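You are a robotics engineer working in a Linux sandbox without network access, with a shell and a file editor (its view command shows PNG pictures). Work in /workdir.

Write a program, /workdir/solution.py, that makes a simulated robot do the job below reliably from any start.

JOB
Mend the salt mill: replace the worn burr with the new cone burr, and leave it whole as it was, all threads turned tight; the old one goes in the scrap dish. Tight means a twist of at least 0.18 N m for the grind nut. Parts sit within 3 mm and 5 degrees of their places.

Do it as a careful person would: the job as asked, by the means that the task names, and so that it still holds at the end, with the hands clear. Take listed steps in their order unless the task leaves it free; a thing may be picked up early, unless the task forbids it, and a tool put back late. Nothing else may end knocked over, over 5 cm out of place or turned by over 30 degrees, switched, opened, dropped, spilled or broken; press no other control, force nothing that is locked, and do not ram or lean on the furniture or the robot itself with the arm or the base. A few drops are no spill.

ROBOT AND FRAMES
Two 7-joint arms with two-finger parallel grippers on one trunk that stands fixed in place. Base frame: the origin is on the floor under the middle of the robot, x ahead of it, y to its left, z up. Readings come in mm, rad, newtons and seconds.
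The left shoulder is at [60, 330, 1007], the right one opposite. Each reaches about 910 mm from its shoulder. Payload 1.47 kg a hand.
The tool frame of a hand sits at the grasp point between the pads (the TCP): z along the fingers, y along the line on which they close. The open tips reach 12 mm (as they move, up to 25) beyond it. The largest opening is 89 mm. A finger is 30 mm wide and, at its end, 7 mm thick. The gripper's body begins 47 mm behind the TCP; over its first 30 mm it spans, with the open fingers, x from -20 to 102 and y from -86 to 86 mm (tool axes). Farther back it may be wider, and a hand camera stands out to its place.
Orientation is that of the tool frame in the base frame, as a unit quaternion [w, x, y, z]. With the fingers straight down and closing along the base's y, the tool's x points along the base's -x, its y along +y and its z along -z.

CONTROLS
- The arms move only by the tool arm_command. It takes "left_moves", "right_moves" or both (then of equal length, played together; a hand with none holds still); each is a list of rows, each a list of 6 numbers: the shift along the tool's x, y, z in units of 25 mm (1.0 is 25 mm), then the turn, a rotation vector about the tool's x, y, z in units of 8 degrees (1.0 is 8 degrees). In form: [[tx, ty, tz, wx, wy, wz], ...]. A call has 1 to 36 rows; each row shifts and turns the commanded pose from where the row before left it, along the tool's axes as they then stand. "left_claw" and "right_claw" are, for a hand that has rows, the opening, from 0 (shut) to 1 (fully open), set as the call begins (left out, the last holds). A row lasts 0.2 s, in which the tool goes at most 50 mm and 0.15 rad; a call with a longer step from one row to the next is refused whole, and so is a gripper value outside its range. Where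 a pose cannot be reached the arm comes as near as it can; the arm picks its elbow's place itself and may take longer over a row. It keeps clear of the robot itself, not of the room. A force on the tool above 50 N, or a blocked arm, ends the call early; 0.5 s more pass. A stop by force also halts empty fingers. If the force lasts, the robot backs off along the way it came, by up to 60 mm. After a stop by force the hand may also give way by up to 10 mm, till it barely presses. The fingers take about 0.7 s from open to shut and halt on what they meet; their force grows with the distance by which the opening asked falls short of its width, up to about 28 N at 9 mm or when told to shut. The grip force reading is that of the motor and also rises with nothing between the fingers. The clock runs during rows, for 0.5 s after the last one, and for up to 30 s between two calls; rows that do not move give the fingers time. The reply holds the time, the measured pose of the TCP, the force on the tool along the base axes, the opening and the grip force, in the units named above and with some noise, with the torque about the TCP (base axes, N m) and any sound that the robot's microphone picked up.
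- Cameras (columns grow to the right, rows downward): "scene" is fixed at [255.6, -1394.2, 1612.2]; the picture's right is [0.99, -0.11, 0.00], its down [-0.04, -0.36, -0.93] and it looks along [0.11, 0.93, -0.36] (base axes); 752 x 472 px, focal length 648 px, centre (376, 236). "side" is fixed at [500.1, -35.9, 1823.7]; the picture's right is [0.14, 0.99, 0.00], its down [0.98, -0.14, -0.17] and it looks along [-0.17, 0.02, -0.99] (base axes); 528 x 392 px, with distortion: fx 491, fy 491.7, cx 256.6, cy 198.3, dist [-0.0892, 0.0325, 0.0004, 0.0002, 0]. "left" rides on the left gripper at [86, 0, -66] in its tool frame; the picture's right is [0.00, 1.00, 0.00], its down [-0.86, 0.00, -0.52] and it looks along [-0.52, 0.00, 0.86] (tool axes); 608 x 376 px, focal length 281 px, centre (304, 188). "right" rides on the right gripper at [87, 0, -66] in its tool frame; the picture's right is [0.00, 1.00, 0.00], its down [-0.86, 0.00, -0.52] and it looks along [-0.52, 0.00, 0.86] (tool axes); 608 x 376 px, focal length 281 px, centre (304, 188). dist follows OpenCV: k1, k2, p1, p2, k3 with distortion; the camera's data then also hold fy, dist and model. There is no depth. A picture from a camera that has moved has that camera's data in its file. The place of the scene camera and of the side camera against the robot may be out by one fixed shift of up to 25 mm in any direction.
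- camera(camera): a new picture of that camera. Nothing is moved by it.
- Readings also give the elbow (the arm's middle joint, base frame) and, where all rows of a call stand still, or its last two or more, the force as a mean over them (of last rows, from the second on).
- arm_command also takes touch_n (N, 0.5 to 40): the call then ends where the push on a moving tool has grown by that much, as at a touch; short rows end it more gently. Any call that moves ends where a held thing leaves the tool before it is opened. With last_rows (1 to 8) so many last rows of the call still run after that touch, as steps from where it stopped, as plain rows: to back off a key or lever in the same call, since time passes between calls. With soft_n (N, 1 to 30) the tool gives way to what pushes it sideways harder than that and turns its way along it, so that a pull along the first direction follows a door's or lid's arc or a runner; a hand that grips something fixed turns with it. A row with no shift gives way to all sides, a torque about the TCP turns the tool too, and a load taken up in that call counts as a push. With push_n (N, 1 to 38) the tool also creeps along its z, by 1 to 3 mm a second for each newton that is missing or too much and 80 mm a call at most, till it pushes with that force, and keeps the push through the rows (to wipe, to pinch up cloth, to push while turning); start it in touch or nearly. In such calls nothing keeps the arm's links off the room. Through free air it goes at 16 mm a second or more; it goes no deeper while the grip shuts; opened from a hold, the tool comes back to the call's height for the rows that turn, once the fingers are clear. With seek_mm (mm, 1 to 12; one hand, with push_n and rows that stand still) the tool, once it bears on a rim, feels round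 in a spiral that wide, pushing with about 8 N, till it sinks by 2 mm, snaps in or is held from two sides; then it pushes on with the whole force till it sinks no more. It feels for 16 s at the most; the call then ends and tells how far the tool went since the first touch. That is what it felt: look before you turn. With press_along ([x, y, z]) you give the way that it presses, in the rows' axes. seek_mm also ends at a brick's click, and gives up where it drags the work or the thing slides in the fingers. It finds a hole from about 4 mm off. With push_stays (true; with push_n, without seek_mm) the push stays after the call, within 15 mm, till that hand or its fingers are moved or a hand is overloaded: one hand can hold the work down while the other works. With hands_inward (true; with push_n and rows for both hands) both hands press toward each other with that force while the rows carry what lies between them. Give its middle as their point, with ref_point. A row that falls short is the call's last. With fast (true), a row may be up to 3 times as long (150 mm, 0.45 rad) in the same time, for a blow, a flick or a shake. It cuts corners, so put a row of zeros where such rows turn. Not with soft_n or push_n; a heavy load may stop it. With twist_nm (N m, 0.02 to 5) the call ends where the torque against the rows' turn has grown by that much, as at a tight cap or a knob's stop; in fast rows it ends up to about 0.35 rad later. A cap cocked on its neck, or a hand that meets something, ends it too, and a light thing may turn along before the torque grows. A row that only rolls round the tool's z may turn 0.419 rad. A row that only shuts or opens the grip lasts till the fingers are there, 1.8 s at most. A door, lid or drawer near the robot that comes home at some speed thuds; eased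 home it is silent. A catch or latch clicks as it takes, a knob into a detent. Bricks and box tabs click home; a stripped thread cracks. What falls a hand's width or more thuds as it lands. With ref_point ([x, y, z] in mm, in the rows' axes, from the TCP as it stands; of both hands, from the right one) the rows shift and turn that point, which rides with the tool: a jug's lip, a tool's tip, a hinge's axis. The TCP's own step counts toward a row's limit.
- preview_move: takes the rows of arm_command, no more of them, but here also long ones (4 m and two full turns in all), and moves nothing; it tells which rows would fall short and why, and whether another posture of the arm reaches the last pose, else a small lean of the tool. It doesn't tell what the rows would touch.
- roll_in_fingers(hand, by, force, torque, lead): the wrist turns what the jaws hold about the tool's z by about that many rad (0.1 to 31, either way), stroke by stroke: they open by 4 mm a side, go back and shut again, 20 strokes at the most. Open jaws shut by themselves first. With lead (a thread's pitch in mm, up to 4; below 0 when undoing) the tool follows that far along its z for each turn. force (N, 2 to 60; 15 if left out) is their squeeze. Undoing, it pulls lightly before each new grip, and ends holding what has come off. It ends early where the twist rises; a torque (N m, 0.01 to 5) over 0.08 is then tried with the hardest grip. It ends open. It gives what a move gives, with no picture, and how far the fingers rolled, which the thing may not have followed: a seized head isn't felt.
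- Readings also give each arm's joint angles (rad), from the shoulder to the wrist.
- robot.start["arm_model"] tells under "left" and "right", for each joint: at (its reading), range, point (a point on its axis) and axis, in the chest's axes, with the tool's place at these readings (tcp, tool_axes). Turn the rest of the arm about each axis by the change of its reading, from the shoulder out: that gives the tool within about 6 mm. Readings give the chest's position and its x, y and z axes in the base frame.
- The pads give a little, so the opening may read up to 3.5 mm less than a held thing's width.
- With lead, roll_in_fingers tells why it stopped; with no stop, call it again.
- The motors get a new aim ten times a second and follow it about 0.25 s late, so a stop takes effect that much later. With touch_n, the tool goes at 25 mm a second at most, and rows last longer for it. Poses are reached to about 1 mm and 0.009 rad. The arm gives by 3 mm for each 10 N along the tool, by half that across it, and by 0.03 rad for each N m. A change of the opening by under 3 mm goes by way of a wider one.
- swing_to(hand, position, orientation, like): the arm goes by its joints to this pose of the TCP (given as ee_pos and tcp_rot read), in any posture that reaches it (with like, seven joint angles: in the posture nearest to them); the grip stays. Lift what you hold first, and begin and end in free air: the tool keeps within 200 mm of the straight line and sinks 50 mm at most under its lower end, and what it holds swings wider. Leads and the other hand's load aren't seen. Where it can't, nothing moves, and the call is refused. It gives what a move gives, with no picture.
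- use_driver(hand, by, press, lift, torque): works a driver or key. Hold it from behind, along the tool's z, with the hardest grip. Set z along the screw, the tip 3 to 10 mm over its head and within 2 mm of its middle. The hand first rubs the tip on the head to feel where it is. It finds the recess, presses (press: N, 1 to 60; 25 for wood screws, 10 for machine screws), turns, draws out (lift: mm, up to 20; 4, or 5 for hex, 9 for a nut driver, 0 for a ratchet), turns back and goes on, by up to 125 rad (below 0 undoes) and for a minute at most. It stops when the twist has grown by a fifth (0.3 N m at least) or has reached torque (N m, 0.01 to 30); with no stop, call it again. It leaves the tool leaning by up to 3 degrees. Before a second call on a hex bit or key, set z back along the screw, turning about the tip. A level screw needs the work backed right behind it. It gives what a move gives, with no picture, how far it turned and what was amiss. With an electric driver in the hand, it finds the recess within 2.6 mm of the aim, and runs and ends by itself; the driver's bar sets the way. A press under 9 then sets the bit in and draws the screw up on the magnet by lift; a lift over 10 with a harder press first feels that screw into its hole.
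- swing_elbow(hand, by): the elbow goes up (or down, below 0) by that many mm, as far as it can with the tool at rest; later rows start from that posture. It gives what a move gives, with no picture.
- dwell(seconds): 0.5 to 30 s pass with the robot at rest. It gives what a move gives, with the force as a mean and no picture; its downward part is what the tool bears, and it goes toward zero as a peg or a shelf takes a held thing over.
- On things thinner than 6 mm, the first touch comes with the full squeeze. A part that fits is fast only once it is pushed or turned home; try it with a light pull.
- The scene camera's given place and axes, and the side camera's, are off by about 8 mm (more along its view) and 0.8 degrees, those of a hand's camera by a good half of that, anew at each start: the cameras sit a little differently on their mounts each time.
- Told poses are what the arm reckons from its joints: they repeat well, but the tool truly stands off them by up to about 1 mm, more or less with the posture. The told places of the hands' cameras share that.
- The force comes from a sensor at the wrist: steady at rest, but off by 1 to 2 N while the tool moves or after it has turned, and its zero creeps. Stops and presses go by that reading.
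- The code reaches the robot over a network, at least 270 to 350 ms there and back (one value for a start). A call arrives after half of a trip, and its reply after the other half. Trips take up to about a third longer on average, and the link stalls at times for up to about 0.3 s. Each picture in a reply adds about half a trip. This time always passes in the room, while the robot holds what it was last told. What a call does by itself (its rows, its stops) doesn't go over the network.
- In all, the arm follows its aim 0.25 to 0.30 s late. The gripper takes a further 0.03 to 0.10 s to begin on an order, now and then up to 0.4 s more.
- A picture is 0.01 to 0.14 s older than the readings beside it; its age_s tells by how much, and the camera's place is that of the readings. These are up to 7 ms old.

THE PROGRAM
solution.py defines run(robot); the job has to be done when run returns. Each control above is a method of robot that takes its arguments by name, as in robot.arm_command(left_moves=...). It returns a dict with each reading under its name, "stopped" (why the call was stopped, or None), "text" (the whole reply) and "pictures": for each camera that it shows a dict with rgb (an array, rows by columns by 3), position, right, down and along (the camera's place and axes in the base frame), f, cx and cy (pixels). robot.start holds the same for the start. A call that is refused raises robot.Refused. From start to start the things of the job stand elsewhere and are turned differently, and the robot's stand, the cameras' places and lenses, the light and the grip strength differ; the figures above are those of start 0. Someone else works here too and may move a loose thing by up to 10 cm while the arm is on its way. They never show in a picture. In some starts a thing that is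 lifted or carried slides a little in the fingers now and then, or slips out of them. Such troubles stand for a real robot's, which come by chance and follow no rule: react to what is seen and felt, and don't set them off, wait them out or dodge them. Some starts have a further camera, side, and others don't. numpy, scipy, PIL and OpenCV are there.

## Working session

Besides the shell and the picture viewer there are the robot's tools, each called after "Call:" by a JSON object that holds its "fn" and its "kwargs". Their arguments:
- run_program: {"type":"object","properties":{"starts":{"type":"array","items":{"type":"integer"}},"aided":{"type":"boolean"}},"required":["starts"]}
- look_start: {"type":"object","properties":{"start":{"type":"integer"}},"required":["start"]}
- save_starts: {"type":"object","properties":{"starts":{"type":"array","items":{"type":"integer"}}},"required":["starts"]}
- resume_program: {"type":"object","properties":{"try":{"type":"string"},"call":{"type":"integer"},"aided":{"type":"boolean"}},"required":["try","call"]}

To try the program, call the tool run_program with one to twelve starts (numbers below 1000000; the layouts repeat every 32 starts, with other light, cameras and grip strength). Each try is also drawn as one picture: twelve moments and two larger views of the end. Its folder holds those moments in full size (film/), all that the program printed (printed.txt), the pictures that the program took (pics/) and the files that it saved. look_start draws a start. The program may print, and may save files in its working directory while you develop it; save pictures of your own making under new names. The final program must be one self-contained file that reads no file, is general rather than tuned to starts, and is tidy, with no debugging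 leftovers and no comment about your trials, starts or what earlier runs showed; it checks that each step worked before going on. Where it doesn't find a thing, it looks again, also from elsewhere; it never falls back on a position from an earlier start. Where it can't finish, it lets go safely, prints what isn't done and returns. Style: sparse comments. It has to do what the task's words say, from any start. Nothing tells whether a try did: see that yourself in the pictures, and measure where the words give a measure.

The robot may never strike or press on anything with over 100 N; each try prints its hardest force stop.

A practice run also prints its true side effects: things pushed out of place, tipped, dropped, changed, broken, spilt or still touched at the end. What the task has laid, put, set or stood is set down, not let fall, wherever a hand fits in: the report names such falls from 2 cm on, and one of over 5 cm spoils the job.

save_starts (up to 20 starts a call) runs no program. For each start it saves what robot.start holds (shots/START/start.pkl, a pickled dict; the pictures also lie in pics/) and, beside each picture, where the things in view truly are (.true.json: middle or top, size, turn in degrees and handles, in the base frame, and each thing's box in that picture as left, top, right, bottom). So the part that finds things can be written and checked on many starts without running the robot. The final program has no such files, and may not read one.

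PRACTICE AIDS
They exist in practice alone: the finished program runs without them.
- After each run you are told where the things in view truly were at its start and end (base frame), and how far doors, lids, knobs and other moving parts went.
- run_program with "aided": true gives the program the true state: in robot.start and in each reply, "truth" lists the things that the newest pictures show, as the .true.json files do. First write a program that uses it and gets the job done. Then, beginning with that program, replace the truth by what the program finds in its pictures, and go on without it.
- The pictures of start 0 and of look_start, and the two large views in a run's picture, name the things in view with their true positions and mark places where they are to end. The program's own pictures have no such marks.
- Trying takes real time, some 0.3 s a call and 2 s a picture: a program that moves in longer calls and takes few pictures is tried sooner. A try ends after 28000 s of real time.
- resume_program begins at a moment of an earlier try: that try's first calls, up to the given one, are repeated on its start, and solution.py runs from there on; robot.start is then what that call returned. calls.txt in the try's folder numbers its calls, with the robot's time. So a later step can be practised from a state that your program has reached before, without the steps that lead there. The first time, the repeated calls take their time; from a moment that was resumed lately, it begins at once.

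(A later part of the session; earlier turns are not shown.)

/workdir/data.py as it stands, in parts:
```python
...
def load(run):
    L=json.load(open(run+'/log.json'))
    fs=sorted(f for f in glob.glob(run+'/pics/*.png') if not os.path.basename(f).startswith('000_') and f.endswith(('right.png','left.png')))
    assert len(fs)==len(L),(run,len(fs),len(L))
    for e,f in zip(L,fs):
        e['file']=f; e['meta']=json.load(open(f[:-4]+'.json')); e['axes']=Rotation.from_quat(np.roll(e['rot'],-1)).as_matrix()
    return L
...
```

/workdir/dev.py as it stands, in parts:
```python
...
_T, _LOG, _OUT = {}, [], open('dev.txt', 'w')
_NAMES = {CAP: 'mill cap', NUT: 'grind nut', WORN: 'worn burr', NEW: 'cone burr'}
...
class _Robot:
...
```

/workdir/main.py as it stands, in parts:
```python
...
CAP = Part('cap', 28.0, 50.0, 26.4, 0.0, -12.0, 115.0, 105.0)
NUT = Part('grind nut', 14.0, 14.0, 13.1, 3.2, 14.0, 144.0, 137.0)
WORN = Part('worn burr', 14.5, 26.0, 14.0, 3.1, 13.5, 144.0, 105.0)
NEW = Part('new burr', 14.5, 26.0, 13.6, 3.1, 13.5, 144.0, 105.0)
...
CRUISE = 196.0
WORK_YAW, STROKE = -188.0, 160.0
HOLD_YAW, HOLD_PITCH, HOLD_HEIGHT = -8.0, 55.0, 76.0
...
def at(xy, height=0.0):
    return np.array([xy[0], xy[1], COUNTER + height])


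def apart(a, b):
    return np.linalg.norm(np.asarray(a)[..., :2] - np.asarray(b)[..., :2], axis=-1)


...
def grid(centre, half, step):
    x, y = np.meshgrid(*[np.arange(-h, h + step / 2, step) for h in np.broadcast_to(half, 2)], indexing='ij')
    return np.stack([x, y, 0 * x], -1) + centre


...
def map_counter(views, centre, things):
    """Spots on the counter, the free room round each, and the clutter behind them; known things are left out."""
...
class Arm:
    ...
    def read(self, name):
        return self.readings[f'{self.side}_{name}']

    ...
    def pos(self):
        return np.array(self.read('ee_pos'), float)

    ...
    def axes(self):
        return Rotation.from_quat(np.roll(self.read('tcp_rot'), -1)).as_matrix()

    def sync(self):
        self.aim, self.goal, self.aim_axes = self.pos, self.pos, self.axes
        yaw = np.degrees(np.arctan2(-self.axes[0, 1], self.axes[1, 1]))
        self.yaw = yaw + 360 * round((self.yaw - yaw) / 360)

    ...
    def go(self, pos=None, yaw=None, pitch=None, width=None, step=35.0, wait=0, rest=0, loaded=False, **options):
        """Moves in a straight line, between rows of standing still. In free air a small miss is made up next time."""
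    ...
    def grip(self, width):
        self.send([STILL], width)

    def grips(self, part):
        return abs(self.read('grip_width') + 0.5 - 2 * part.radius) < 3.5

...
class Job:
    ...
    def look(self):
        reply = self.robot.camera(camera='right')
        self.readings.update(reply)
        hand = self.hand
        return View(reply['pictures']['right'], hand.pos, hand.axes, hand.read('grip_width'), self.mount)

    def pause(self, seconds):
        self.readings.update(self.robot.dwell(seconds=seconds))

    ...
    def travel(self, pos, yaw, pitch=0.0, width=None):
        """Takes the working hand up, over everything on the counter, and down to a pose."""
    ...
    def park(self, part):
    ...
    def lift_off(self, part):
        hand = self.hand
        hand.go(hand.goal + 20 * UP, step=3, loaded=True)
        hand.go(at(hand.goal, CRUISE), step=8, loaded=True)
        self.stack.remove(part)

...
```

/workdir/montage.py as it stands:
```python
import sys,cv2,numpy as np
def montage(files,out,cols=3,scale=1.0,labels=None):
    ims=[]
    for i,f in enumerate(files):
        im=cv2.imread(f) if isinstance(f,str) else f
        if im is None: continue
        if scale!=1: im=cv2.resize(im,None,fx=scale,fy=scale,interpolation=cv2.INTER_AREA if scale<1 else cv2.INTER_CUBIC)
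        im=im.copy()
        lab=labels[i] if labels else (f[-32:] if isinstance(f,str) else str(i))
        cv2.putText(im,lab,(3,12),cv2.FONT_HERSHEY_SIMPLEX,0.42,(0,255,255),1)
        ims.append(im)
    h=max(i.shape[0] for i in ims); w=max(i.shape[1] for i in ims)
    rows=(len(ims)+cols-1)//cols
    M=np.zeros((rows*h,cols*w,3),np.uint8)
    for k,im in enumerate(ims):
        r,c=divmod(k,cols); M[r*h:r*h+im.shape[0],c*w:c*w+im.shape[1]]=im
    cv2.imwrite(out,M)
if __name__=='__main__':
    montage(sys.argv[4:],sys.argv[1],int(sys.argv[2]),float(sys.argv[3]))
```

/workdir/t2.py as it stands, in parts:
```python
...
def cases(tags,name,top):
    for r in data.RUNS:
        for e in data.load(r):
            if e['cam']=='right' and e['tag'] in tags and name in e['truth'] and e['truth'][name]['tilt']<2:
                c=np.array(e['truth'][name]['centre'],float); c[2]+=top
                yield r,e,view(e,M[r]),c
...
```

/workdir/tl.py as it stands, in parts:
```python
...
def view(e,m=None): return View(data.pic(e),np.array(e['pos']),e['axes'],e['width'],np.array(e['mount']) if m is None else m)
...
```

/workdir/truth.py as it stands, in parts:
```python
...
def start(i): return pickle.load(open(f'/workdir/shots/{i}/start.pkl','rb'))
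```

```bash
cd /workdir; cat dev.py; cat ed.py; cat tl.py; cat mk.py; cat data.py; ls runs | tail -30
```

```text
# ---- practice logger ----
import json as _json, functools as _ft, traceback as _tb
_T, _LOG, _OUT = {}, [], open('dev.txt', 'w')
_NAMES = {CAP: 'mill cap', NUT: 'grind nut', WORN: 'worn burr', NEW: 'cone burr'}
_J = [None]
np.set_printoptions(precision=1, suppress=True, linewidth=200)

def _say(*a):
    print(f"[{_J[0].readings['time']:.0f}]" if _J[0] else '', *a, file=_OUT, flush=True)

def _top(part):
    o = _T.get(_NAMES[part])
    return None if o is None else np.array(o['centre'], float) + part.height / 2 * UP

class _Robot:
    def __init__(s, r):
        s._r, s.start, s.Refused, s.rel, s.n = r, r.start, r.Refused, None, 0
        s.note(r.start)
    def note(s, r):
        t = r.get('truth') or []
        j = _J[0]
        for o in (t.get('things', []) if isinstance(t, dict) else t):
            old = _T.get(o['name']); _T[o['name']] = o
            if 'centre' not in o or not j: continue
            if j.hand.load and o['name'] == _NAMES[j.hand.load] and 'right_ee_pos' in r:
                ax = Rotation.from_quat(np.roll(r['right_tcp_rot'], -1)).as_matrix()
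                rel = ax.T @ (np.array(o['centre']) - r['right_ee_pos'])
                if s.rel is not None and s.rel[0] == o['name'] and np.abs(rel - s.rel[1]).max() > 2.2:
                    _say('SLID', o['name'], s.rel[1], rel, 'tilt', o['tilt'], 'tcp', r['right_ee_pos']); s.rel = None
                if s.rel is None or s.rel[0] != o['name']: s.rel = (o['name'], rel)
            elif old and np.linalg.norm(np.array(o['centre'][:2]) - old['centre'][:2]) > 4 and o['name'] in (*_NAMES.values(), 'salt mill', 'scrap dish'):
                _say('MOVED', o['name'], old['centre'], o['centre'], 'tilt', o['tilt'])
        if j and not j.hand.load: s.rel = None
        if r.get('heard'): _say('heard', r['heard'])
        st = r.get('stopped')
        if st and 'changed by' not in st and 'torque grew' not in st: _say('STOP', st[:160])
        return r
    def __getattr__(s, k):
        def f(**kw):
            s.n += 1
            try: return s.note(getattr(s._r, k)(**kw))
            except s.Refused as e:
                _say('REFUSED', k, str(e)[:200]); raise
        return f

def _wrap(cls, name, after=None, before=None):
    fn = getattr(cls, name)
    @_ft.wraps(fn)
    def w(self, *a, **k):
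        if before: before(self, *a)
        r = fn(self, *a, **k)
        if after: after(self, r, *a)
        return r
    setattr(cls, name, w)

def _err(xy, name):
    return (np.array(xy[:2]) - _T[name]['centre'][:2]) if name in _T else np.array(xy[:2])

def _look(j, v):
    st = [f.name for f in _tb.extract_stack() if f.name not in ('w', '_look', 'do', 'run', '<lambda>', '_run')][-3:]
    _LOG.append(dict(tag='/'.join(st), cam='right', call=j.robot.n, time=j.readings['time'], pos=j.readings['right_ee_pos'], rot=j.readings['right_tcp_rot'], width=j.readings['right_grip_width'],
                     held=j.hand.load and j.hand.load.name, mount=list(j.mount), mill=None if j.mill is None else list(j.mill), truth={n: o for n, o in _T.items() if n in (*_NAMES.values(), 'salt mill', 'scrap dish')}))
    _json.dump(_LOG, open('log.json', 'w'))

def _inhand(j):
    t = _top(j.hand.load)
    return (j.hand.load.name, 'in_hand', j.in_hand, 'true', None if t is None else j.hand.axes.T @ (t - j.hand.pos))

_wrap(Job, '__init__', lambda j, r, *a: _J.__setitem__(0, j))
_wrap(Job, 'look', _look)
_wrap(Job, 'calibrate', lambda j, r, *a: _say('calib', r, j.mount[:3], np.degrees(j.mount[3:]), _err(j.mill, 'salt mill')))
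_wrap(Job, 'survey', lambda j, r: _say('survey dish', _err(j.dish, 'scrap dish'), 'burr', _err(j.loose[NEW], 'cone burr'), 'clutter', len(j.clutter)))
_wrap(Job, 'centre_on_mill', lambda j, r: _say('  mill', _err(j.mill, 'salt mill'), 'tilt', _T.get('salt mill', {}).get('tilt')))
_wrap(Job, 'hold_mill', lambda j, r: _say('held', j.holder.read('grip_width'), round(j.holder.yaw), j.holder.read('contact_force')))
_wrap(Job, 'height_on_mill', lambda j, r, p, v: _say('  height', p.name, r, _top(p)))
_wrap(Job, 'find', lambda j, r, p: _say('  find', p.name, _err(r, _NAMES[p])))
_wrap(Job, 'best_angles', lambda j, r, p, *a: _say('  angles', p.name, np.array(r)))
_wrap(Job, 'pick', lambda j, r, p: _say('picked', *_inhand(j)))
_wrap(Job, 'check_grip', lambda j, r: _say('  grip', *_inhand(j)))
_wrap(Job, 'park', lambda j, r, p: _say('parked', p.name, j.loose[p], _err(j.loose[p], _NAMES[p])))
_wrap(Job, 'let_go', before=lambda j, p: j.hand.load and _say('  let go', p.name, round(j.underside(), 1), j.hand.read('contact_force')))
_wrap(Job, 'locate_dish', lambda j, r: _say('  dish', _err(j.dish, 'scrap dish')))
_wrap(Job, 'twist_home', lambda j, r: _say('twist', round(r, 2), round(j.hand.yaw), _T.get('grind nut', {}).get('centre')))
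_wrap(Job, 'stroke', lambda j, r, t, s, **k: r['stopped'] and _say('  stroke stop', round(t, 1), round(j.hand.yaw), j.hand.read('ft_torque')))
_wrap(Job, 'cap_yaw', lambda j, r, v: _say('  cap yaw', round(r)))
_wrap(Job, 'recover', lambda j, r: _say('RECOVER', [p.name for p in j.stack], {p.name: v for p, v in j.loose.items()}))
_wrap(Job, 'do', before=lambda j, s: _say('STEP', s.__name__, 'call', j.robot.n))
_wrap(Arm, 'comes_loose', lambda a, r, *x: _say('  loose', r, round(_J[0].undone, 1)))
_wrap(Arm, 'push', lambda a, r, f, *x: a.load and _say('  push', f, 'from', _B[0], 'to', round(_J[0].underside(), 1), a.read('contact_force'), 'true off', None if _top(a.load) is None or 'salt mill' not in _T else a.axes[:2, :2].T @ _err(_top(a.load), 'salt mill')),
      before=lambda a, *x: a.load and _B.__setitem__(0, round(_J[0].underside(), 1)))
_B = [0]
def _go(a, r, *x):
    if not r['stopped'] and np.linalg.norm(a.pos - a.goal) > 4: _say('  short', a.side, a.goal, a.pos, round(a.yaw), round(a.pitch), a.read('joint angles'))
_wrap(Arm, 'go', _go)
_run = run
def run(robot):
    _run(_Robot(robot))
    _say('END', {n: (_T[n]['centre'], _T[n]['yaw'], _T[n]['tilt']) for n in ('salt mill', 'mill cap', 'worn burr') if n in _T})
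def sub(*pairs, file='main.py'):
    s=open(file).read()
    for a,b in zip(pairs[::2],pairs[1::2]):
        assert s.count(a)==1,(s.count(a),a)
        s=s.replace(a,b)
    open(file,'w').write(s)
def between(a,b,new,file='main.py'):
    s=open(file).read(); assert s.count(a)==1,(s.count(a),a); i=s.index(a); j=s.index(b,i+1)
    open(file,'w').write(s[:i]+new+s[j:])
from main import *; import data, pickle, time, cv2
from montage import montage
np.set_printoptions(precision=2,suppress=True,linewidth=200)
def view(e,m=None): return View(data.pic(e),np.array(e['pos']),e['axes'],e['width'],np.array(e['mount']) if m is None else m)
def tr(e,n): return np.array(e['truth'][n]['centre'],float)
def final_mount(L): return np.array(L[-1]['mount'])
"""mk.py RUN CALL BODYFILE : solution.py = main + dev + a run() that rebuilds the Job's state and runs the body"""
import sys,json,pickle,re,numpy as np
run,call,body=sys.argv[1],int(sys.argv[2]),open(sys.argv[3]).read()
s=int(run.split('start')[1]); st=pickle.load(open(f'shots/{s%32}/start.pkl','rb'))
L=[e for e in json.load(open(f'runs/{run}/log.json')) if e.get('call',0)<=call]
e=L[-1]; T={k:v['centre'] for k,v in e['truth'].items()}
extra=''
if 'mount' in e and len(L)>9:
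    from tl import *
    A=data.load(f'runs/{run}'); m=np.array(e['mount']); V=[view(x,m) for x in A[:9]]; T0={k:v['centre'] for k,v in A[8]['truth'].items()}
    sp,room,cl=map_counter(V,(620,-100),[(*T0['salt mill'][:2],29,155),(*T0['scrap dish'][:2],64,20),(*T0['cone burr'][:2],15,26)])
    import base64,zlib
    extra=f"    import base64,zlib,pickle\n    room,cl=pickle.loads(zlib.decompress(base64.b64decode({base64.b64encode(zlib.compress(pickle.dumps((room.astype(int).tolist(),cl.tolist()))))!r})))\n    j.spots,j.room,j.clutter=grid(at((620,-100)),(350,480),5.0),np.array(room,float),np.array(cl)\n"
src=open('main.py').read()+open('dev.py').read()+f'''
def run(robot):
    robot.start.setdefault('arm_model', {{k: dict(point=v) for k, v in {dict((k,[list(map(float,p)) for p in st['arm_model'][k]['point']]) for k in ('left','right'))!r}.items()}})
    robot.start.setdefault('chest position', {list(st['chest position'])!r})
    j = Job(_Robot(robot)); h = j.hand
    j.mount[:] = {e.get('mount',[0]*6)!r}; T0 = {T!r}
    j.mill = np.array({e.get('mill') or T['salt mill'][:2]!r}); j.dish = np.array(T0['scrap dish'][:2])
    h.yaw = WORK_YAW; h.sync()
    if j.holder.pos[2] < 1000: j.holder.pitch = HOLD_PITCH; j.holding = True
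{extra}'''+''.join('    '+l+'\n' for l in body.split('\n'))
open('solution.py','w').write(src)
import json,glob,cv2,numpy as np,os
from scipy.spatial.transform import Rotation
RUNS=['runs/015_start1']+[f'runs/017_start{s}' for s in (0,2,4,5,7,8,9,10,11,12,13)]
def load(run):
    L=json.load(open(run+'/log.json'))
    fs=sorted(f for f in glob.glob(run+'/pics/*.png') if not os.path.basename(f).startswith('000_') and f.endswith(('right.png','left.png')))
    assert len(fs)==len(L),(run,len(fs),len(L))
    for e,f in zip(L,fs):
        e['file']=f; e['meta']=json.load(open(f[:-4]+'.json')); e['axes']=Rotation.from_quat(np.roll(e['rot'],-1)).as_matrix()
    return L
def pick(run,tag,cam='right'): return [e for e in load(run) if e['tag']==tag and e['cam']==cam]
def pic(e):
    d={k:(np.array(v) if isinstance(v,list) else v) for k,v in e['meta'].items()}
    d['rgb']=cv2.imread(e['file'])[:,:,::-1].copy(); return d
017_start2
017_start4
017_start5
017_start6
017_start7
017_start8
017_start9
018_start2
019_start6
020_start0
021_start0
022_start0
023_start14
023_start15
023_start16
023_start17
023_start18
023_start19
024_start14
024_start15
024_start17
024_start18
024_start19
024_start20
024_start21
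024_start22
024_start23
024_start24
024_start25
024_start26
```

```bash
cd /workdir; for s in 14 19 23 17; do echo "== $s"; grep -nE "SLID|MOVED|STOP|RECOVER|heard|STEP|picked|END" runs/024_start$s/dev.txt | cut -c1-220; done; echo == 16; grep -nE "SLID|MOVED|STOP|RECOVER|heard|STEP|picked|END" runs/023_start16/dev.txt | cut -c1-220
```

```text
== 14
1:[0] STEP survey call 0
4:[43] STEP remove_cap call 25
8:[98] heard pop
11:[116] STEP remove_nut call 61
16:[249] STEP scrap_worn_burr call 121
21:[294] STEP <lambda> call 148
24:[313] picked new burr in_hand [ 0.8 -0.7 14.1] true [ 1.4  1.2 14.2]
30:[350] picked new burr in_hand [-0.2 -0.4 13. ] true [-0.4  0.1 13. ]
31:[355] SLID cone burr [-0.4 -0.1 25.9] [ 1.2  0.5 29.3] tilt 0 tcp [606.7, -243.9, 1086.3]
40:[382] STEP <lambda> call 204
43:[399] picked grind nut in_hand [-0.1 -0.7 13.6] true [ 0.5  0.1 13.6]
50:[428] STEP tighten_nut call 235
58:[587] STEP replace_cap call 312
61:[614] picked cap in_hand [ -0.2  -0.8 -11.3] true [ -0.6   0.6 -11.3]
62:[614] STOP stopped in row 7 (right hand): the held thing left the tool; the commanded pose is now the measured one
63:[622] RECOVER ['new burr', 'grind nut'] {'cap': array([ 608.7, -399. ])}
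66:[637] picked cap in_hand [ -1.7   0.  -11.2] true [ -2.    1.  -11.1]
72:[669] picked cap in_hand [  0.2   0.  -11.9] true [ -0.2   1.  -11.9]
76:[681] SLID mill cap [-0.2  0.9 13. ] [-0.5  0.6  5.5] tilt 180 tcp [614.5, -244.6, 1065.5]
78:[683] SLID mill cap [-0.5  0.6  5.5] [-0.6  1.2 -8. ] tilt 180 tcp [613.9, -245.0, 1052.0]
97:[746] SLID mill cap [-0.6  1.2 -8. ] [  0.3  -0.3 -10.3] tilt 180 tcp [603.9, -248.6, 1056.7]
117:[817] SLID mill cap [  0.3  -0.3 -10.3] [-0.4  0.4 -5.2] tilt 180 tcp [614.5, -401.7, 1085.8]
118:[841] END {'salt mill': ([608.0, -243.0, 962.0], -122.0, 0), 'mill cap': ([584.0, -512.0, 958.0], -176.0, 180), 'worn burr': ([606.0, -32.0, 907.0], -125.0, 0)}
== 19
1:[0] STEP survey call 0
4:[43] STEP remove_cap call 25
8:[99] heard pop
9:[107] SLID mill cap [-0.7 -0.5 13.3] [-1.1  0.1 27.4] tilt 0 tcp [610.1, -180.1, 942.4]
10:[109] SLID mill cap [-1.1  0.1 27.4] [-1.5 -0.1 22.3] tilt 0 tcp [610.5, -180.3, 937.3]
13:[114] STEP remove_nut call 59
16:[241] SLID grind nut [ 0.2  0.3 20.9] [-1.6 -0.6 35.9] tilt 0 tcp [650.5, -269.7, 932.9]
17:[241] STOP stopped in row 9 (right hand): the held thing left the tool; the commanded pose is now the measured one
18:[259] RECOVER ['worn burr'] {'new burr': array([692.3,  70.6]), 'cap': array([ 609. , -180.3]), 'grind nut': array([ 650.5, -269.7])}
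19:[259] STEP scrap_worn_burr call 122
26:[327] STEP <lambda> call 165
29:[342] picked new burr in_hand [ 1.9  0.3 13.7] true [ 1.3 -0.3 13.6]
35:[377] picked new burr in_hand [-0.3  0.1 13.3] true [-0.4 -0.4 13.3]
42:[409] STEP <lambda> call 218
45:[428] picked grind nut in_hand [-0.2  0.  14.2] true [-0.2 -0.5 14.2]
46:[428] STOP stopped in row 7 (right hand): the held thing left the tool; the commanded pose is now the measured one
47:[436] RECOVER ['new burr'] {'cap': array([ 609. , -180.3]), 'grind nut': array([ 649.7, -269.3])}
50:[458] picked grind nut in_hand [ 0.4 -0.  13.9] true [ 0.5  0.  13.9]
58:[509] END {'salt mill': ([576.0, -21.0, 962.0], -98.0, 0), 'mill cap': ([609.0, -180.0, 915.0], -87.0, 0), 'worn burr': ([583.0, 149.0, 907.0], -87.0, 0)}
== 23
1:[0] STEP survey call 0
4:[40] STEP remove_cap call 25
8:[96] heard pop
11:[112] STEP remove_nut call 61
14:[229] SLID grind nut [ 0.2  0.8 21.2] [ 20.3  69.7 188.6] tilt 180 tcp [603.8, -220.1, 1085.7]
15:[229] heard thud
16:[229] STOP stopped in row 11 (right hand): the held thing left the tool; the commanded pose is now the measured one
17:[244] RECOVER ['worn burr'] {'new burr': array([ 631.2, -143.2]), 'cap': array([ 560.2, -210.1]), 'grind nut': array([ 603.8, -220.1])}
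18:[244] STEP scrap_worn_burr call 121
25:[313] STEP <lambda> call 165
28:[333] picked new burr in_hand [-0.5 -0.1 13.7] true [-0.5  0.7 13.7]
39:[385] STEP <lambda> call 213
42:[407] picked grind nut in_hand [ 0.2  0.1 14.4] true [ 0.2  0.  14.4]
51:[439] MOVED grind nut [526.0, -34.0, 1041.0] [671.0, -140.0, 905.0] tilt 90
52:[439] heard thud
53:[440] MOVED grind nut [671.0, -140.0, 905.0] [715.0, -171.0, 904.0] tilt 90
57:[465] END {'salt mill': ([522.0, -33.0, 962.0], -145.0, 0), 'mill cap': ([560.0, -211.0, 915.0], -146.0, 0), 'worn burr': ([549.0, 100.0, 907.0], -146.0, 0)}
== 17
1:[0] STEP survey call 0
4:[42] STEP remove_cap call 25
8:[93] heard pop
11:[109] STEP remove_nut call 56
16:[240] STEP scrap_worn_burr call 116
21:[281] STEP <lambda> call 141
24:[302] picked new burr in_hand [-0.   0.2 13.3] true [ 0.2  0.2 13.3]
31:[333] STEP <lambda> call 175
34:[353] picked grind nut in_hand [ 0.2  0.2 14.5] true [ 0.7 -0.3 14.5]
35:[356] SLID grind nut [ 0.2  0.1 21.1] [ 0.1  0.4 23.5] tilt 0 tcp [608.3, -83.6, 1086.5]
38:[363] SLID grind nut [ 0.1  0.4 23.5] [ 0.9 -0.4 26.6] tilt 0 tcp [608.9, -83.2, 1085.6]
47:[390] STEP tighten_nut call 210
55:[547] STEP replace_cap call 289
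58:[574] picked cap in_hand [  0.3   0.1 -12.1] true [  0.4  -0.8 -12.1]
59:[576] MOVED salt mill [609.0, -83.0, 962.0] [616.0, -47.0, 966.0] tilt 28
60:[576] MOVED cone burr [608.0, -83.0, 1008.0] [620.0, -26.0, 1007.0] tilt 28
61:[579] MOVED salt mill [616.0, -47.0, 966.0] [629.0, 16.0, 918.0] tilt 91
62:[579] MOVED cone burr [620.0, -26.0, 1007.0] [637.0, 61.0, 917.0] tilt 91
63:[579] MOVED grind nut [609.0, -83.0, 1028.0] [642.0, 81.0, 917.0] tilt 91
64:[638] SLID mill cap [-1.1 -0.9 40.2] [-102.1 -345.5  722.5] tilt 109 tcp [586.6, 1.0, 1093.2]
65:[638] STOP stopped in row 10 (right hand): the held thing left the tool; the commanded pose is now the measured one
66:[641] MOVED mill cap [239.0, 26.0, 365.0] [173.0, 54.0, 74.0] tilt 90
67:[641] heard thud
68:[645] RECOVER ['new burr', 'grind nut'] {'cap': array([586.6,   1. ])}
76:[715] STOP stopped in row 2 (right hand): the held thing left the tool; the commanded pose is now the measured one
77:[724] END {'salt mill': ([629.0, 16.0, 918.0], 168.0, 91), 'mill cap': ([174.0, 52.0, 73.0], 129.0, 90), 'worn burr': ([557.0, 93.0, 907.0], -137.0, 0)}
== 16
1:[0] STEP survey call 0
4:[38] STEP remove_cap call 25
8:[87] heard pop
11:[101] STEP remove_nut call 59
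16:[229] STEP scrap_worn_burr call 118
22:[278] MOVED worn burr [585.0, -361.0, 952.0] [552.0, -348.0, 903.0] tilt 180
23:[280] STEP <lambda> call 149
26:[298] picked new burr in_hand [-0.4 -0.3 13.5] true [ 0.2 -1.2 13.5]
29:[312] SLID cone burr [-0.9 -0.9 26.5] [-0.5  1.5 26.3] tilt 1 tcp [631.6, -218.8, 1076.3]
34:[332] STEP <lambda> call 181
37:[351] picked grind nut in_hand [ 0.3 -0.2 13.6] true [ 0.5 -0.9 13.6]
38:[351] heard thud, thud
39:[351] STOP stopped in row 7 (right hand): the held thing left the tool; the commanded pose is now the measured one
40:[354] MOVED grind nut [396.0, -358.0, 36.0] [383.0, -350.0, 7.0] tilt 180
41:[358] RECOVER ['new burr'] {'cap': array([ 610.7, -370.3]), 'grind nut': array([ 549.5, -450.8])}
42:[418] END {'salt mill': ([631.0, -219.0, 962.0], -159.0, 0), 'mill cap': ([610.0, -371.0, 915.0], -160.0, 0), 'worn burr': ([552.0, -348.0, 903.0], -44.0, 180)}
```

```bash
cd /workdir; sed -n 104,120p runs/024_start23/calls.txt | cut -c1-330; echo; sed -n 44,56p runs/024_start19/calls.txt | cut -c1-330; ls runs/024_start23; cat runs/024_start23/printed.txt; nproc; free -g
```

```text
104 208.9 s arm_command
105 212.0 s arm_command
106 213.2 s arm_command
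107 215.7 s arm_command
108 218.7 s arm_command
109 220.2 s arm_command
110 223.1 s arm_command
111 224.5 s arm_command
112 226.1 s arm_command
113 228.4 s arm_command
114 229.4 s arm_command
115 232.3 s arm_command
116 233.3 s arm_command
117 236.2 s dwell
118 237.7 s arm_command
119 239.3 s arm_command
120 241.0 s arm_command

44 89.5 s camera
45 92.0 s arm_command
46 92.4 s camera
47 93.0 s camera
48 94.9 s arm_command
49 96.6 s arm_command
50 98.6 s arm_command
51 100.9 s arm_command
52 102.8 s arm_command
53 104.9 s arm_command
54 106.8 s arm_command
55 109.4 s arm_command
56 111.1 s arm_command
calls.txt
dev.txt
film
film.png
log.json
pics
printed.txt
solution.py
Stopped: the grind nut could not be gripped on the mill. Not done: set the grind nut on; tighten the grind nut; put the cap back.
2
               total        used        free      shared  buff/cache   available
Mem:               3           0           3           0           0           3
Swap:              0           0           0
```

```bash
cd /workdir; python3 - <<'E'
import json
for run,lo,hi in (('023_start16',335,353),('024_start14',598,616),('024_start19',415,430),('024_start19',232,243),('024_start17',560,578)):
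    print('==',run)
    L={e['call']:e['tag'] for e in json.load(open(f'runs/{run}/log.json')) if 'call' in e}
    for l in open(f'runs/{run}/calls.txt'):
        p=l.split()
        try: t=float(p[1])
        except: continue
        if lo<=t<=hi: print(l.strip(),L.get(int(p[0]),''))
E
sed -n 20,36p runs/017_start6/calls.txt; cat runs/017_start6/printed.txt | head -30
```

```text
== 023_start16
183 336.3 s arm_command 
184 337.3 s arm_command 
185 337.6 s camera pick/find/look_round
186 341.5 s arm_command 
187 343.5 s arm_command 
188 343.8 s camera place_on_mill/fetch/pick
189 345.7 s arm_command 
190 346.9 s arm_command 
191 348.1 s arm_command 
192 349.4 s arm_command 
193 349.7 s camera place_on_mill/fetch/pick
194 351.3 s arm_command 
195 351.6 s camera place_on_mill/fetch/pick
== 024_start14
316 599.1 s arm_command 
317 600.2 s arm_command 
318 602.8 s arm_command 
319 603.9 s arm_command 
320 604.2 s camera pick/find/look_round
321 606.3 s arm_command 
322 608.2 s arm_command 
323 608.5 s camera replace_cap/fetch/pick
324 611.4 s arm_command 
325 611.7 s camera replace_cap/fetch/pick
326 614.0 s arm_command 
327 614.3 s camera replace_cap/fetch/pick
== 024_start19
221 415.0 s arm_command 
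222 415.3 s camera pick/find/look_round
223 419.3 s arm_command 
224 421.4 s arm_command 
225 421.7 s camera place_on_mill/fetch/pick
226 423.6 s arm_command 
227 424.9 s arm_command 
228 426.2 s arm_command 
229 426.5 s camera place_on_mill/fetch/pick
230 428.2 s arm_command 
231 428.6 s camera place_on_mill/fetch/pick
== 024_start19
110 232.4 s arm_command 
111 234.7 s arm_command 
112 235.8 s arm_command 
113 239.1 s arm_command 
114 241.1 s arm_command 
== 024_start17
295 560.4 s arm_command 
296 561.4 s arm_command 
297 561.7 s camera pick/find/look_round
298 563.7 s arm_command 
299 565.5 s arm_command 
300 565.8 s camera replace_cap/fetch/pick
301 568.6 s arm_command 
302 569.9 s arm_command 
303 571.1 s arm_command 
304 571.4 s camera replace_cap/fetch/pick
305 573.6 s arm_command 
306 573.9 s camera replace_cap/fetch/pick
307 576.4 s arm_command 
20 35.4 s arm_command
21 35.9 s camera
22 38.8 s arm_command
23 39.1 s camera
24 41.4 s arm_command
25 42.9 s arm_command
26 44.9 s arm_command
27 45.2 s camera
28 47.9 s arm_command
29 49.2 s arm_command
30 51.3 s arm_command
31 53.5 s arm_command
32 54.6 s arm_command
33 55.0 s camera
34 55.5 s camera
35 58.5 s dwell
[33] held 54.8 F [-1.1, -2.0, 0.1] mill [492.0, -187.0, 962.0] tilt 0
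  [47.9] heard pop
  [53.5] heard thud, thud, thud, thud
  [53.5] SLID mill cap [ 0.4  0.1 12.9  0. ] -> [-943.8   52.1  925.1  178. ] tcp [ 514.2 -346.4  956.4] w 0.0
  STOP right stopped in row 6 (right hand): the held thing left the tool; the commanded pose is now the measured one
  [54.6] MOVED mill cap [-433.0, -264.0, 37.0] -149.0 -> [-742.0, -239.0, 25.0] -39.0 tilt 0 L [483.1, -185.6, 966.1] R [514.3, -346.3, 956.4]
[58] DROPPED {'name': 'mill cap', 'centre': [-742.0, -239.0, 25.0], 'size': [56.0, 56.0, 50.0], 'yaw': -39.0, 'tilt': 0, 'foot_top_z': [0.0, 50.0]} tcp [ 514.3 -346.3  956.4]
ended by drop
```

```bash
cd /workdir; cat > mk.py <<'E'
"""mk.py BODYFILE RUN:CALL ... : solution.py = main + dev + a run() that rebuilds the Job's state for the matching case and runs the body"""
import sys,json,pickle,re,numpy as np,base64,zlib,os
from tl import *
body=open(sys.argv[1]).read(); cases={}
for arg in sys.argv[2:]:
    run,call=arg.split(':'); call=int(call)
    cache=f'/tmp/case_{run}_{call}.pkl'
    if not os.path.exists(cache):
        s=int(run.split('start')[1]); st=pickle.load(open(f'shots/{s%32}/start.pkl','rb'))
        t=[float(l.split()[1]) for l in open(f'runs/{run}/calls.txt') if l.split()[0]==str(call)][0]
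        A=data.load(f'runs/{run}'); e=[e for e in A if e['call']<=call][-1]; T={k:v['centre'] for k,v in e['truth'].items()}
        m=np.array(e['mount']); V=[view(x,m) for x in A[:9]]; T0={k:v['centre'] for k,v in A[8]['truth'].items()}
        sp,room,cl=map_counter(V,(620,-100),[(*T0['salt mill'][:2],29,155),(*T0['scrap dish'][:2],64,20),(*T0['cone burr'][:2],15,26)])
        pickle.dump(dict(name=arg,t=t,mount=e['mount'],mill=e['mill'],T=T,room=room.astype(int).tolist(),cl=cl.tolist(),chest=list(map(float,st['chest position'])),
            model={k:dict(point=[list(map(float,p)) for p in st['arm_model'][k]['point']]) for k in ('left','right')}),open(cache,'wb'))
    cases[arg]=pickle.load(open(cache,'rb'))
src=open('main.py').read()+open('dev.py').read()+f'''
def run(robot):
    import base64,zlib,pickle
    C=min(pickle.loads(zlib.decompress(base64.b64decode({base64.b64encode(zlib.compress(pickle.dumps(list(cases.values()))))!r}))),key=lambda c:abs(c['t']-robot.start['time']))
    case=C['name']; T0=C['T']
    robot.start.setdefault('arm_model', C['model']); robot.start.setdefault('chest position', C['chest'])
    j = Job(_Robot(robot)); h = j.hand
    j.mount[:] = C['mount']; j.mill = np.array(C['mill']); j.dish = np.array(T0['scrap dish'][:2])
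    j.spots,j.room,j.clutter=grid(at((620,-100)),(350,480),5.0),np.array(C['room'],float),np.array(C['cl']).reshape(-1,4)
    h.yaw = WORK_YAW; h.sync()
    if j.holder.pos[2] < 1000: j.holder.pitch = HOLD_PITCH; j.holding = True
    j.stack=[p for p in (WORN,NEW,NUT,CAP) if _NAMES[p] in T0 and apart(T0[_NAMES[p]],j.mill)<8 and T0[_NAMES[p]][2]>990]
    j.loose={{p:np.array(T0[_NAMES[p]][:2]) for p in (NEW,NUT,CAP) if _NAMES[p] in T0 and T0[_NAMES[p]][2]<930}}
    print(case,robot.start['time'])
'''+''.join('    '+l+'\n' for l in body.split('\n'))
open('solution.py','w').write(src)
E
cat > b1.py <<'E'
SHORT=2.5
part=CAP if 'start14' in case else NUT
def rel(): 
    o=_T[_NAMES[part]]; return (h.axes.T@(np.array(o['centre'])-h.pos)).round(1), o['centre'], o['tilt'], h.read('grip_width'), h.read('gripper_force'), h.read('contact_force')
print('start',rel())
j.loose.pop(part,None)
h.load,j.in_hand=part,np.array([0,0,part.sink])
try:
    h.grip(h.read('grip_width')+0.5-SHORT); print('light',rel())
    if part in j.stack: 
        j.lift_off(part); print('lifted',rel()); j.park(part)
    else:
        j.travel(at(j.mill,CRUISE),WORK_YAW); print('over',rel()); j.pause(3)
    print('no slip',rel())
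except Dropped:
    print('dropped',h.pos,rel()); h.load=None; j.pause(2); print(rel())
E
python3 mk.py b1.py 024_start23:111 023_start16:193 024_start14:325 024_start19:229; wc -c solution.py
```

```text
79903 solution.py
```

Call:
{"fn": "resume_program", "kwargs": {"try": "024_start23", "call": 111, "aided": true}}

```text
start 23: the program crashed; ended at 225 s after 0 calls; force stops 0; side effects: sm body is still touched; sm nut is still touched; picture: runs/025_start23/film.png
truly, at the start (base frame, mm): salt mill middle [522.0, -34.0, 962.0], turned -146.0 degrees; cone burr middle [630.0, -144.0, 903.0], turned -163.0 degrees; mill cap middle [522.0, -34.0, 1020.0], turned -146.0 degrees; scrap top [549.0, 98.0, 894.0], turned -71.0 degrees; scrap dish middle [549.0, 98.0, 900.0], turned -71.0 degrees
truly, at the end (base frame, mm): salt mill middle [522.0, -34.0, 962.0], turned -146.0 degrees; cone burr middle [630.0, -144.0, 903.0], turned -163.0 degrees; grind nut middle [522.0, -34.0, 1034.0], turned -65.0 degrees; mill cap middle [560.0, -211.0, 915.0], turned -146.0 degrees; worn burr middle [522.0, -34.0, 1008.0], turned -146.0 degrees; scrap top [549.0, 98.0, 894.0], turned -71.0 degrees; scrap dish middle [549.0, 98.0, 900.0], turned -71.0 degrees; teaspoon middle [720.0, 50.0, 897.0], turned -90.0 degrees; kettle switch middle [813.0, 12.0, 928.0], turned to 0.0 degrees (shut 0.0, open 14.0); kitchen scale tare button middle [754.0, -245.0, 909.0], slid to -0.0 (shut 0.0, open 2.0); kitchen scale middle [840.0, -190.0, 899.0], turned -90.0 degrees; kettle lid middle [911.0, 64.0, 1105.0], turned to -0.0 degrees (shut 0.0, open 82.0); kettle middle [910.0, 36.0, 1004.0], turned -90.0 degrees; kettle base middle [910.0, 68.0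, 901.0], turned -90.0 degrees; cereal bowl middle [790.0, -380.0, 921.0], turned -90.0 degrees; store cupboard door middle [493.0, 0.0, 519.0], turned to 0.0 degrees (shut 0.0, open 100.0)
truly, parts that move: kettle switch turns from 0 (shut) to 14 (open) degrees: 0 at the start, 0 to 0 on the way, 0 at the end; kitchen scale tare button slides from 0 (shut) to 2 (open) mm: -0 at the start, -0 to -0 on the way, -0 at the end; kettle lid turns from 0 (shut) to 82 (open) degrees: -0 at the start, -0 to -0 on the way, -0 at the end; store cupboard door turns from 0 (shut) to 100 (open) degrees: 0 at the start, 0 to 0 on the way, 0 at the end; cutlery drawer slides from 0 (shut) to 420 (open) mm: 0 at the start, 0 to 0 on the way, 0 at the end
024_start23:111 224.5
Traceback (most recent call last):
  File "solution.py", line 1115, in run
    print('start',rel())
                  ~~~^^
  File "solution.py", line 1114, in rel
    o=_T[_NAMES[part]]; return (h.axes.T@(np.array(o['centre'])-h.pos)).round(1), o['centre'], o['tilt'], h.read('grip_width'), h.read('gripper_force'), h.read('contact_force')
      ~~^^^^^^^^^^^^^^
KeyError: 'grind nut'
```

Call:
{"fn": "resume_program", "kwargs": {"try": "023_start16", "call": 193, "aided": true}}

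```text
start 16: the program ran to its end; ended at 354 s after 2 calls; force stops 0; side effects: none; picture: runs/026_start16/film.png
truly, at the start (base frame, mm): salt mill middle [631.0, -219.0, 962.0], turned -160.0 degrees; cone burr middle [556.0, -161.0, 903.0], turned 66.0 degrees; mill cap middle [631.0, -219.0, 1020.0], turned -160.0 degrees; scrap top [600.0, 11.0, 894.0], turned -109.0 degrees; scrap dish middle [600.0, 11.0, 900.0], turned -109.0 degrees
truly, at the end (base frame, mm): salt mill middle [631.0, -219.0, 962.0], turned -159.0 degrees; cone burr middle [631.0, -219.0, 1008.0], turned -82.0 degrees; grind nut middle [550.0, -450.0, 897.0], turned -161.0 degrees; mill cap middle [610.0, -371.0, 915.0], turned -160.0 degrees; worn burr middle [552.0, -348.0, 903.0], turned -44.0 degrees; scrap top [600.0, 11.0, 894.0], turned -109.0 degrees; kitchen scale tare button middle [754.0, -345.0, 909.0], slid to -0.0 (shut 0.0, open 2.0); cutlery drawer middle [701.0, -523.0, 750.0], slid to 0.0 (shut 0.0, open 420.0); cereal bowl middle [790.0, -480.0, 921.0], turned -90.0 degrees; kitchen scale middle [840.0, -290.0, 899.0], turned -90.0 degrees; tumbler middle [900.0, -570.0, 936.0], turned -90.0 degrees; cloth drawer middle [691.0, -523.0, 542.0], slid to 0.0 (shut 0.0, open 420.0); teaspoon middle [720.0, -50.0, 897.0], turned -90.0 degrees; kettle switch middle [813.0, -88.0, 928.0], turned to 0.0 degrees (shut 0.0, open 14.0)
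truly, parts that move: kettle switch turns from 0 (shut) to 14 (open) degrees: 0 at the start, 0 to 0 on the way, 0 at the end; kitchen scale tare button slides from 0 (shut) to 2 (open) mm: -0 at the start, -0 to -0 on the way, -0 at the end; kettle lid turns from 0 (shut) to 82 (open) degrees: -0 at the start, -0 to -0 on the way, -0 at the end; cutlery drawer slides from 0 (shut) to 420 (open) mm: 0 at the start, 0 to 0 on the way, 0 at the end; cloth drawer slides from 0 (shut) to 420 (open) mm: 0 at the start, 0 to 0 on the way, 0 at the end; store cupboard door turns from 0 (shut) to 100 (open) degrees: 0 at the start, 0 to 0 on the way, 0 at the end
023_start16:193 349.7
start (array([ 0.3, -0.7, 20.6]), [550.0, -450.0, 897.0], 0, 50.4, 0.1, [0.0, -0.1, 0.0])
dropped [ 550.6 -450.6  917.7] (array([ 0.2, -0.7, 20.7]), [550.0, -450.0, 897.0], 0, 48.5, 0.1, [0.0, 0.0, 0.1])
(array([ 0.3, -0.8, 20.7]), [550.0, -450.0, 897.0], 0, 48.5, 0.0, [-0.1, 0.1, 0.1])
```

```bash
cd /workdir; cat > b1.py <<'E'
SHORT=3.0
part=CAP if 'start14' in case else NUT
j.look()
def rel(): 
    o=_T[_NAMES[part]]; return (h.axes.T@(np.array(o['centre'])-h.pos)).round(1), o['centre'], o['tilt'], h.read('grip_width'), h.read('gripper_force'), h.read('contact_force')
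print('start',rel())
j.loose.pop(part,None)
h.load,j.in_hand=part,np.array([0,0,part.sink])
try:
    h.grip(2*part.radius-SHORT); print('light',rel())
    if part in j.stack: 
        j.lift_off(part); print('lifted',rel()); j.park(part)
    else:
        j.travel(at(j.mill,CRUISE),WORK_YAW); print('over',rel()); j.pause(3)
    print('no slip',rel())
except Dropped:
    print('dropped',h.pos,rel()); h.load=None; j.pause(2); print(rel())
E
python3 mk.py b1.py 024_start23:111 023_start16:193 024_start14:325 024_start19:229
```

```text
(no output)
```

Call:
{"fn": "resume_program", "kwargs": {"try": "024_start23", "call": 111, "aided": true}}

```text
start 23: the program ran to its end; ended at 236 s after 6 calls; force stops 0; side effects: sm body is still touched; picture: runs/027_start23/film.png
truly, at the start (base frame, mm): salt mill middle [522.0, -34.0, 962.0], turned -146.0 degrees; cone burr middle [630.0, -144.0, 903.0], turned -163.0 degrees; mill cap middle [522.0, -34.0, 1020.0], turned -146.0 degrees; scrap top [549.0, 98.0, 894.0], turned -71.0 degrees; scrap dish middle [549.0, 98.0, 900.0], turned -71.0 degrees
truly, at the end (base frame, mm): salt mill middle [522.0, -34.0, 962.0], turned -146.0 degrees; cone burr middle [630.0, -144.0, 903.0], turned -163.0 degrees; grind nut middle [705.0, -253.0, 897.0], turned 145.0 degrees; mill cap middle [560.0, -211.0, 915.0], turned -146.0 degrees; worn burr middle [522.0, -34.0, 1008.0], turned -146.0 degrees; scrap top [549.0, 98.0, 894.0], turned -71.0 degrees; scrap dish middle [549.0, 98.0, 900.0], turned -71.0 degrees; teaspoon middle [720.0, 50.0, 897.0], turned -90.0 degrees; kitchen scale tare button middle [754.0, -245.0, 909.0], slid to -0.0 (shut 0.0, open 2.0); cereal bowl middle [790.0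, -380.0, 921.0], turned -90.0 degrees; kitchen scale middle [840.0, -190.0, 899.0], turned -90.0 degrees; kettle switch middle [813.0, 12.0, 928.0], turned to 0.0 degrees (shut 0.0, open 14.0); kettle middle [910.0, 36.0, 1004.0], turned -90.0 degrees; kettle base middle [910.0, 68.0, 901.0], turned -90.0 degrees; kettle lid middle [911.0, 64.0, 1105.0], turned to -0.0 degrees (shut 0.0, open 82.0); tumbler middle [900.0, -470.0, 936.0], turned -90.0 degrees
truly, parts that move: kettle switch turns from 0 (shut) to 14 (open) degrees: 0 at the start, 0 to 0 on the way, 0 at the end; kitchen scale tare button slides from 0 (shut) to 2 (open) mm: -0 at the start, -0 to -0 on the way, -0 at the end; kettle lid turns from 0 (shut) to 82 (open) degrees: -0 at the start, -0 to -0 on the way, -0 at the end
024_start23:111 224.5
start (array([-0.4,  0.5, 21.3]), [522.0, -34.0, 1034.0], 0, 27.4, 28.3, [0.2, -0.1, -0.1])
light (array([-0.4,  0.5, 21.3]), [522.0, -34.0, 1034.0], 0, 27.4, 6.8, [0.2, 0.0, -0.1])
lifted (array([ 0. , -0.1, 21.1]), [522.0, -33.0, 1064.0], 0, 27.4, 6.6, [0.4, 0.1, -0.7])
dropped [ 602.4 -220.2 1085.3] (array([ 93.8,  52. , 188.6]), [705.0, -253.0, 897.0], 180, 24.3, 0.0, [0.7, -1.6, -0.4])
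(array([ 94. ,  56.2, 188.5]), [705.0, -253.0, 897.0], 180, 24.3, 0.1, [0.4, 0.1, -0.3])
```

Call:
{"fn": "resume_program", "kwargs": {"try": "023_start16", "call": 193, "aided": true}}

```text
start 16: the program ran to its end; ended at 361 s after 5 calls; force stops 0; side effects: sm nut is still touched; picture: runs/028_start16/film.png
truly, at the start (base frame, mm): salt mill middle [631.0, -219.0, 962.0], turned -160.0 degrees; cone burr middle [556.0, -161.0, 903.0], turned 66.0 degrees; mill cap middle [631.0, -219.0, 1020.0], turned -160.0 degrees; scrap top [600.0, 11.0, 894.0], turned -109.0 degrees; scrap dish middle [600.0, 11.0, 900.0], turned -109.0 degrees
truly, at the end (base frame, mm): salt mill middle [631.0, -219.0, 962.0], turned -159.0 degrees; cone burr middle [631.0, -219.0, 1008.0], turned -82.0 degrees; grind nut middle [631.0, -219.0, 1065.0], turned 126.0 degrees; mill cap middle [610.0, -371.0, 915.0], turned -160.0 degrees; worn burr middle [552.0, -348.0, 903.0], turned -44.0 degrees; scrap top [600.0, 11.0, 894.0], turned -109.0 degrees; kitchen scale tare button middle [754.0, -345.0, 909.0], slid to -0.0 (shut 0.0, open 2.0); teaspoon middle [720.0, -50.0, 897.0], turned -90.0 degrees; kettle switch middle [813.0, -88.0, 928.0], turned to 0.0 degrees (shut 0.0, open 14.0); kitchen scale middle [840.0, -290.0, 899.0], turned -90.0 degrees; scrap dish middle [600.0, 11.0, 900.0], turned -109.0 degrees; kettle lid middle [911.0, -36.0, 1105.0], turned to -0.0 degrees (shut 0.0, open 82.0); kettle middle [910.0, -64.0, 1004.0], turned -90.0 degrees; cereal bowl middle [790.0, -480.0, 921.0], turned -90.0 degrees; kettle base middle [910.0, -32.0, 901.0], turned -90.0 degrees
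truly, parts that move: kitchen scale tare button slides from 0 (shut) to 2 (open) mm: -0 at the start, -0 to -0 on the way, -0 at the end; cutlery drawer slides from 0 (shut) to 420 (open) mm: 0 at the start, 0 to 0 on the way, 0 at the end; cloth drawer slides from 0 (shut) to 420 (open) mm: 0 at the start, 0 to 0 on the way, 0 at the end; kettle switch turns from 0 (shut) to 14 (open) degrees: 0 at the start, 0 to 0 on the way, 0 at the end; kettle lid turns from 0 (shut) to 82 (open) degrees: -0 at the start, -0 to -0 on the way, -0 at the end
023_start16:193 349.7
start (array([ 0.3, -0.9, 20.6]), [550.0, -450.0, 897.0], 0, 50.4, 0.0, [0.0, -0.1, 0.0])
light (array([ 0.3, -0.9, 20.5]), [550.0, -450.0, 897.0], 0, 27.1, 4.4, [0.0, 0.2, 0.2])
over (array([ 0.5,  1.4, 20.1]), [631.0, -220.0, 1066.0], 1, 27.1, 4.3, [-0.1, 0.5, 0.0])
no slip (array([ 0.8,  1.3, 20.8]), [631.0, -219.0, 1065.0], 0, 27.1, 4.3, [-0.3, 0.9, -0.4])
```

```bash
cd /workdir
cat > b1.py <<'E'
j.look()
def st(p): 
    o=_T[_NAMES[p]]; return np.array(o['centre']),o['tilt']
def drops(part,heights,xy):
    for H in heights:
        c,t=st(part)
        if not (t<5 or t>175) or c[2]<880: print('cannot repick',c,t); return
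        j.travel(at(c,part.height+part.sink+40),WORK_YAW,width=2*part.radius+22)
        h.go(at(c,part.height+part.sink),step=15); h.grip(0)
        h.go(at(c,H+part.height+part.sink)); h.go(at(xy,H+part.height+part.sink),rest=1)
        if not h.grips(part): print('slipped'); j.pause(2); continue
        c0,t0=st(part); h.grip(2*part.radius+15); j.pause(2); c,t=st(part)
        print(part.name,H,'moved',c-c0,'tilt',t0,t)
drops(NUT,(30,60,100,150,150,150),(600,-300))
j.travel(at(T0['mill cap'],CRUISE),WORK_YAW); j.look()
drops(CAP,(30,60,100,150,150),(620,-400))
E
python3 mk.py b1.py 023_start16:193
python3 - <<'E'
import json
L=json.load(open('/workdir/runs/024_start19/log.json'))
print([(e['call'],e['truth']['grind nut']['centre'],e['truth']['grind nut']['tilt']) for e in L if 'grind nut' in e['truth'] and e['call']>220])
E
```

```text
[(222, [649.0, -269.0, 897.0], 0), (225, [649.0, -269.0, 897.0], 0), (229, [649.0, -269.0, 897.0], 0), (231, [650.0, -269.0, 897.0], 1), (239, [687.0, -254.0, 897.0], 180), (242, [687.0, -254.0, 897.0], 180), (247, [687.0, -254.0, 897.0], 180), (249, [686.0, -255.0, 897.0], 180), (252, [577.0, -22.0, 1065.0], 179), (254, [575.0, -22.0, 1065.0], 179), (255, [575.0, -22.0, 1065.0], 180), (264, [576.0, -22.0, 1028.0], 180), (266, [576.0, -22.0, 1028.0], 180), (268, [576.0, -22.0, 1028.0], 180), (270, [576.0, -22.0, 1028.0], 180)]
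```

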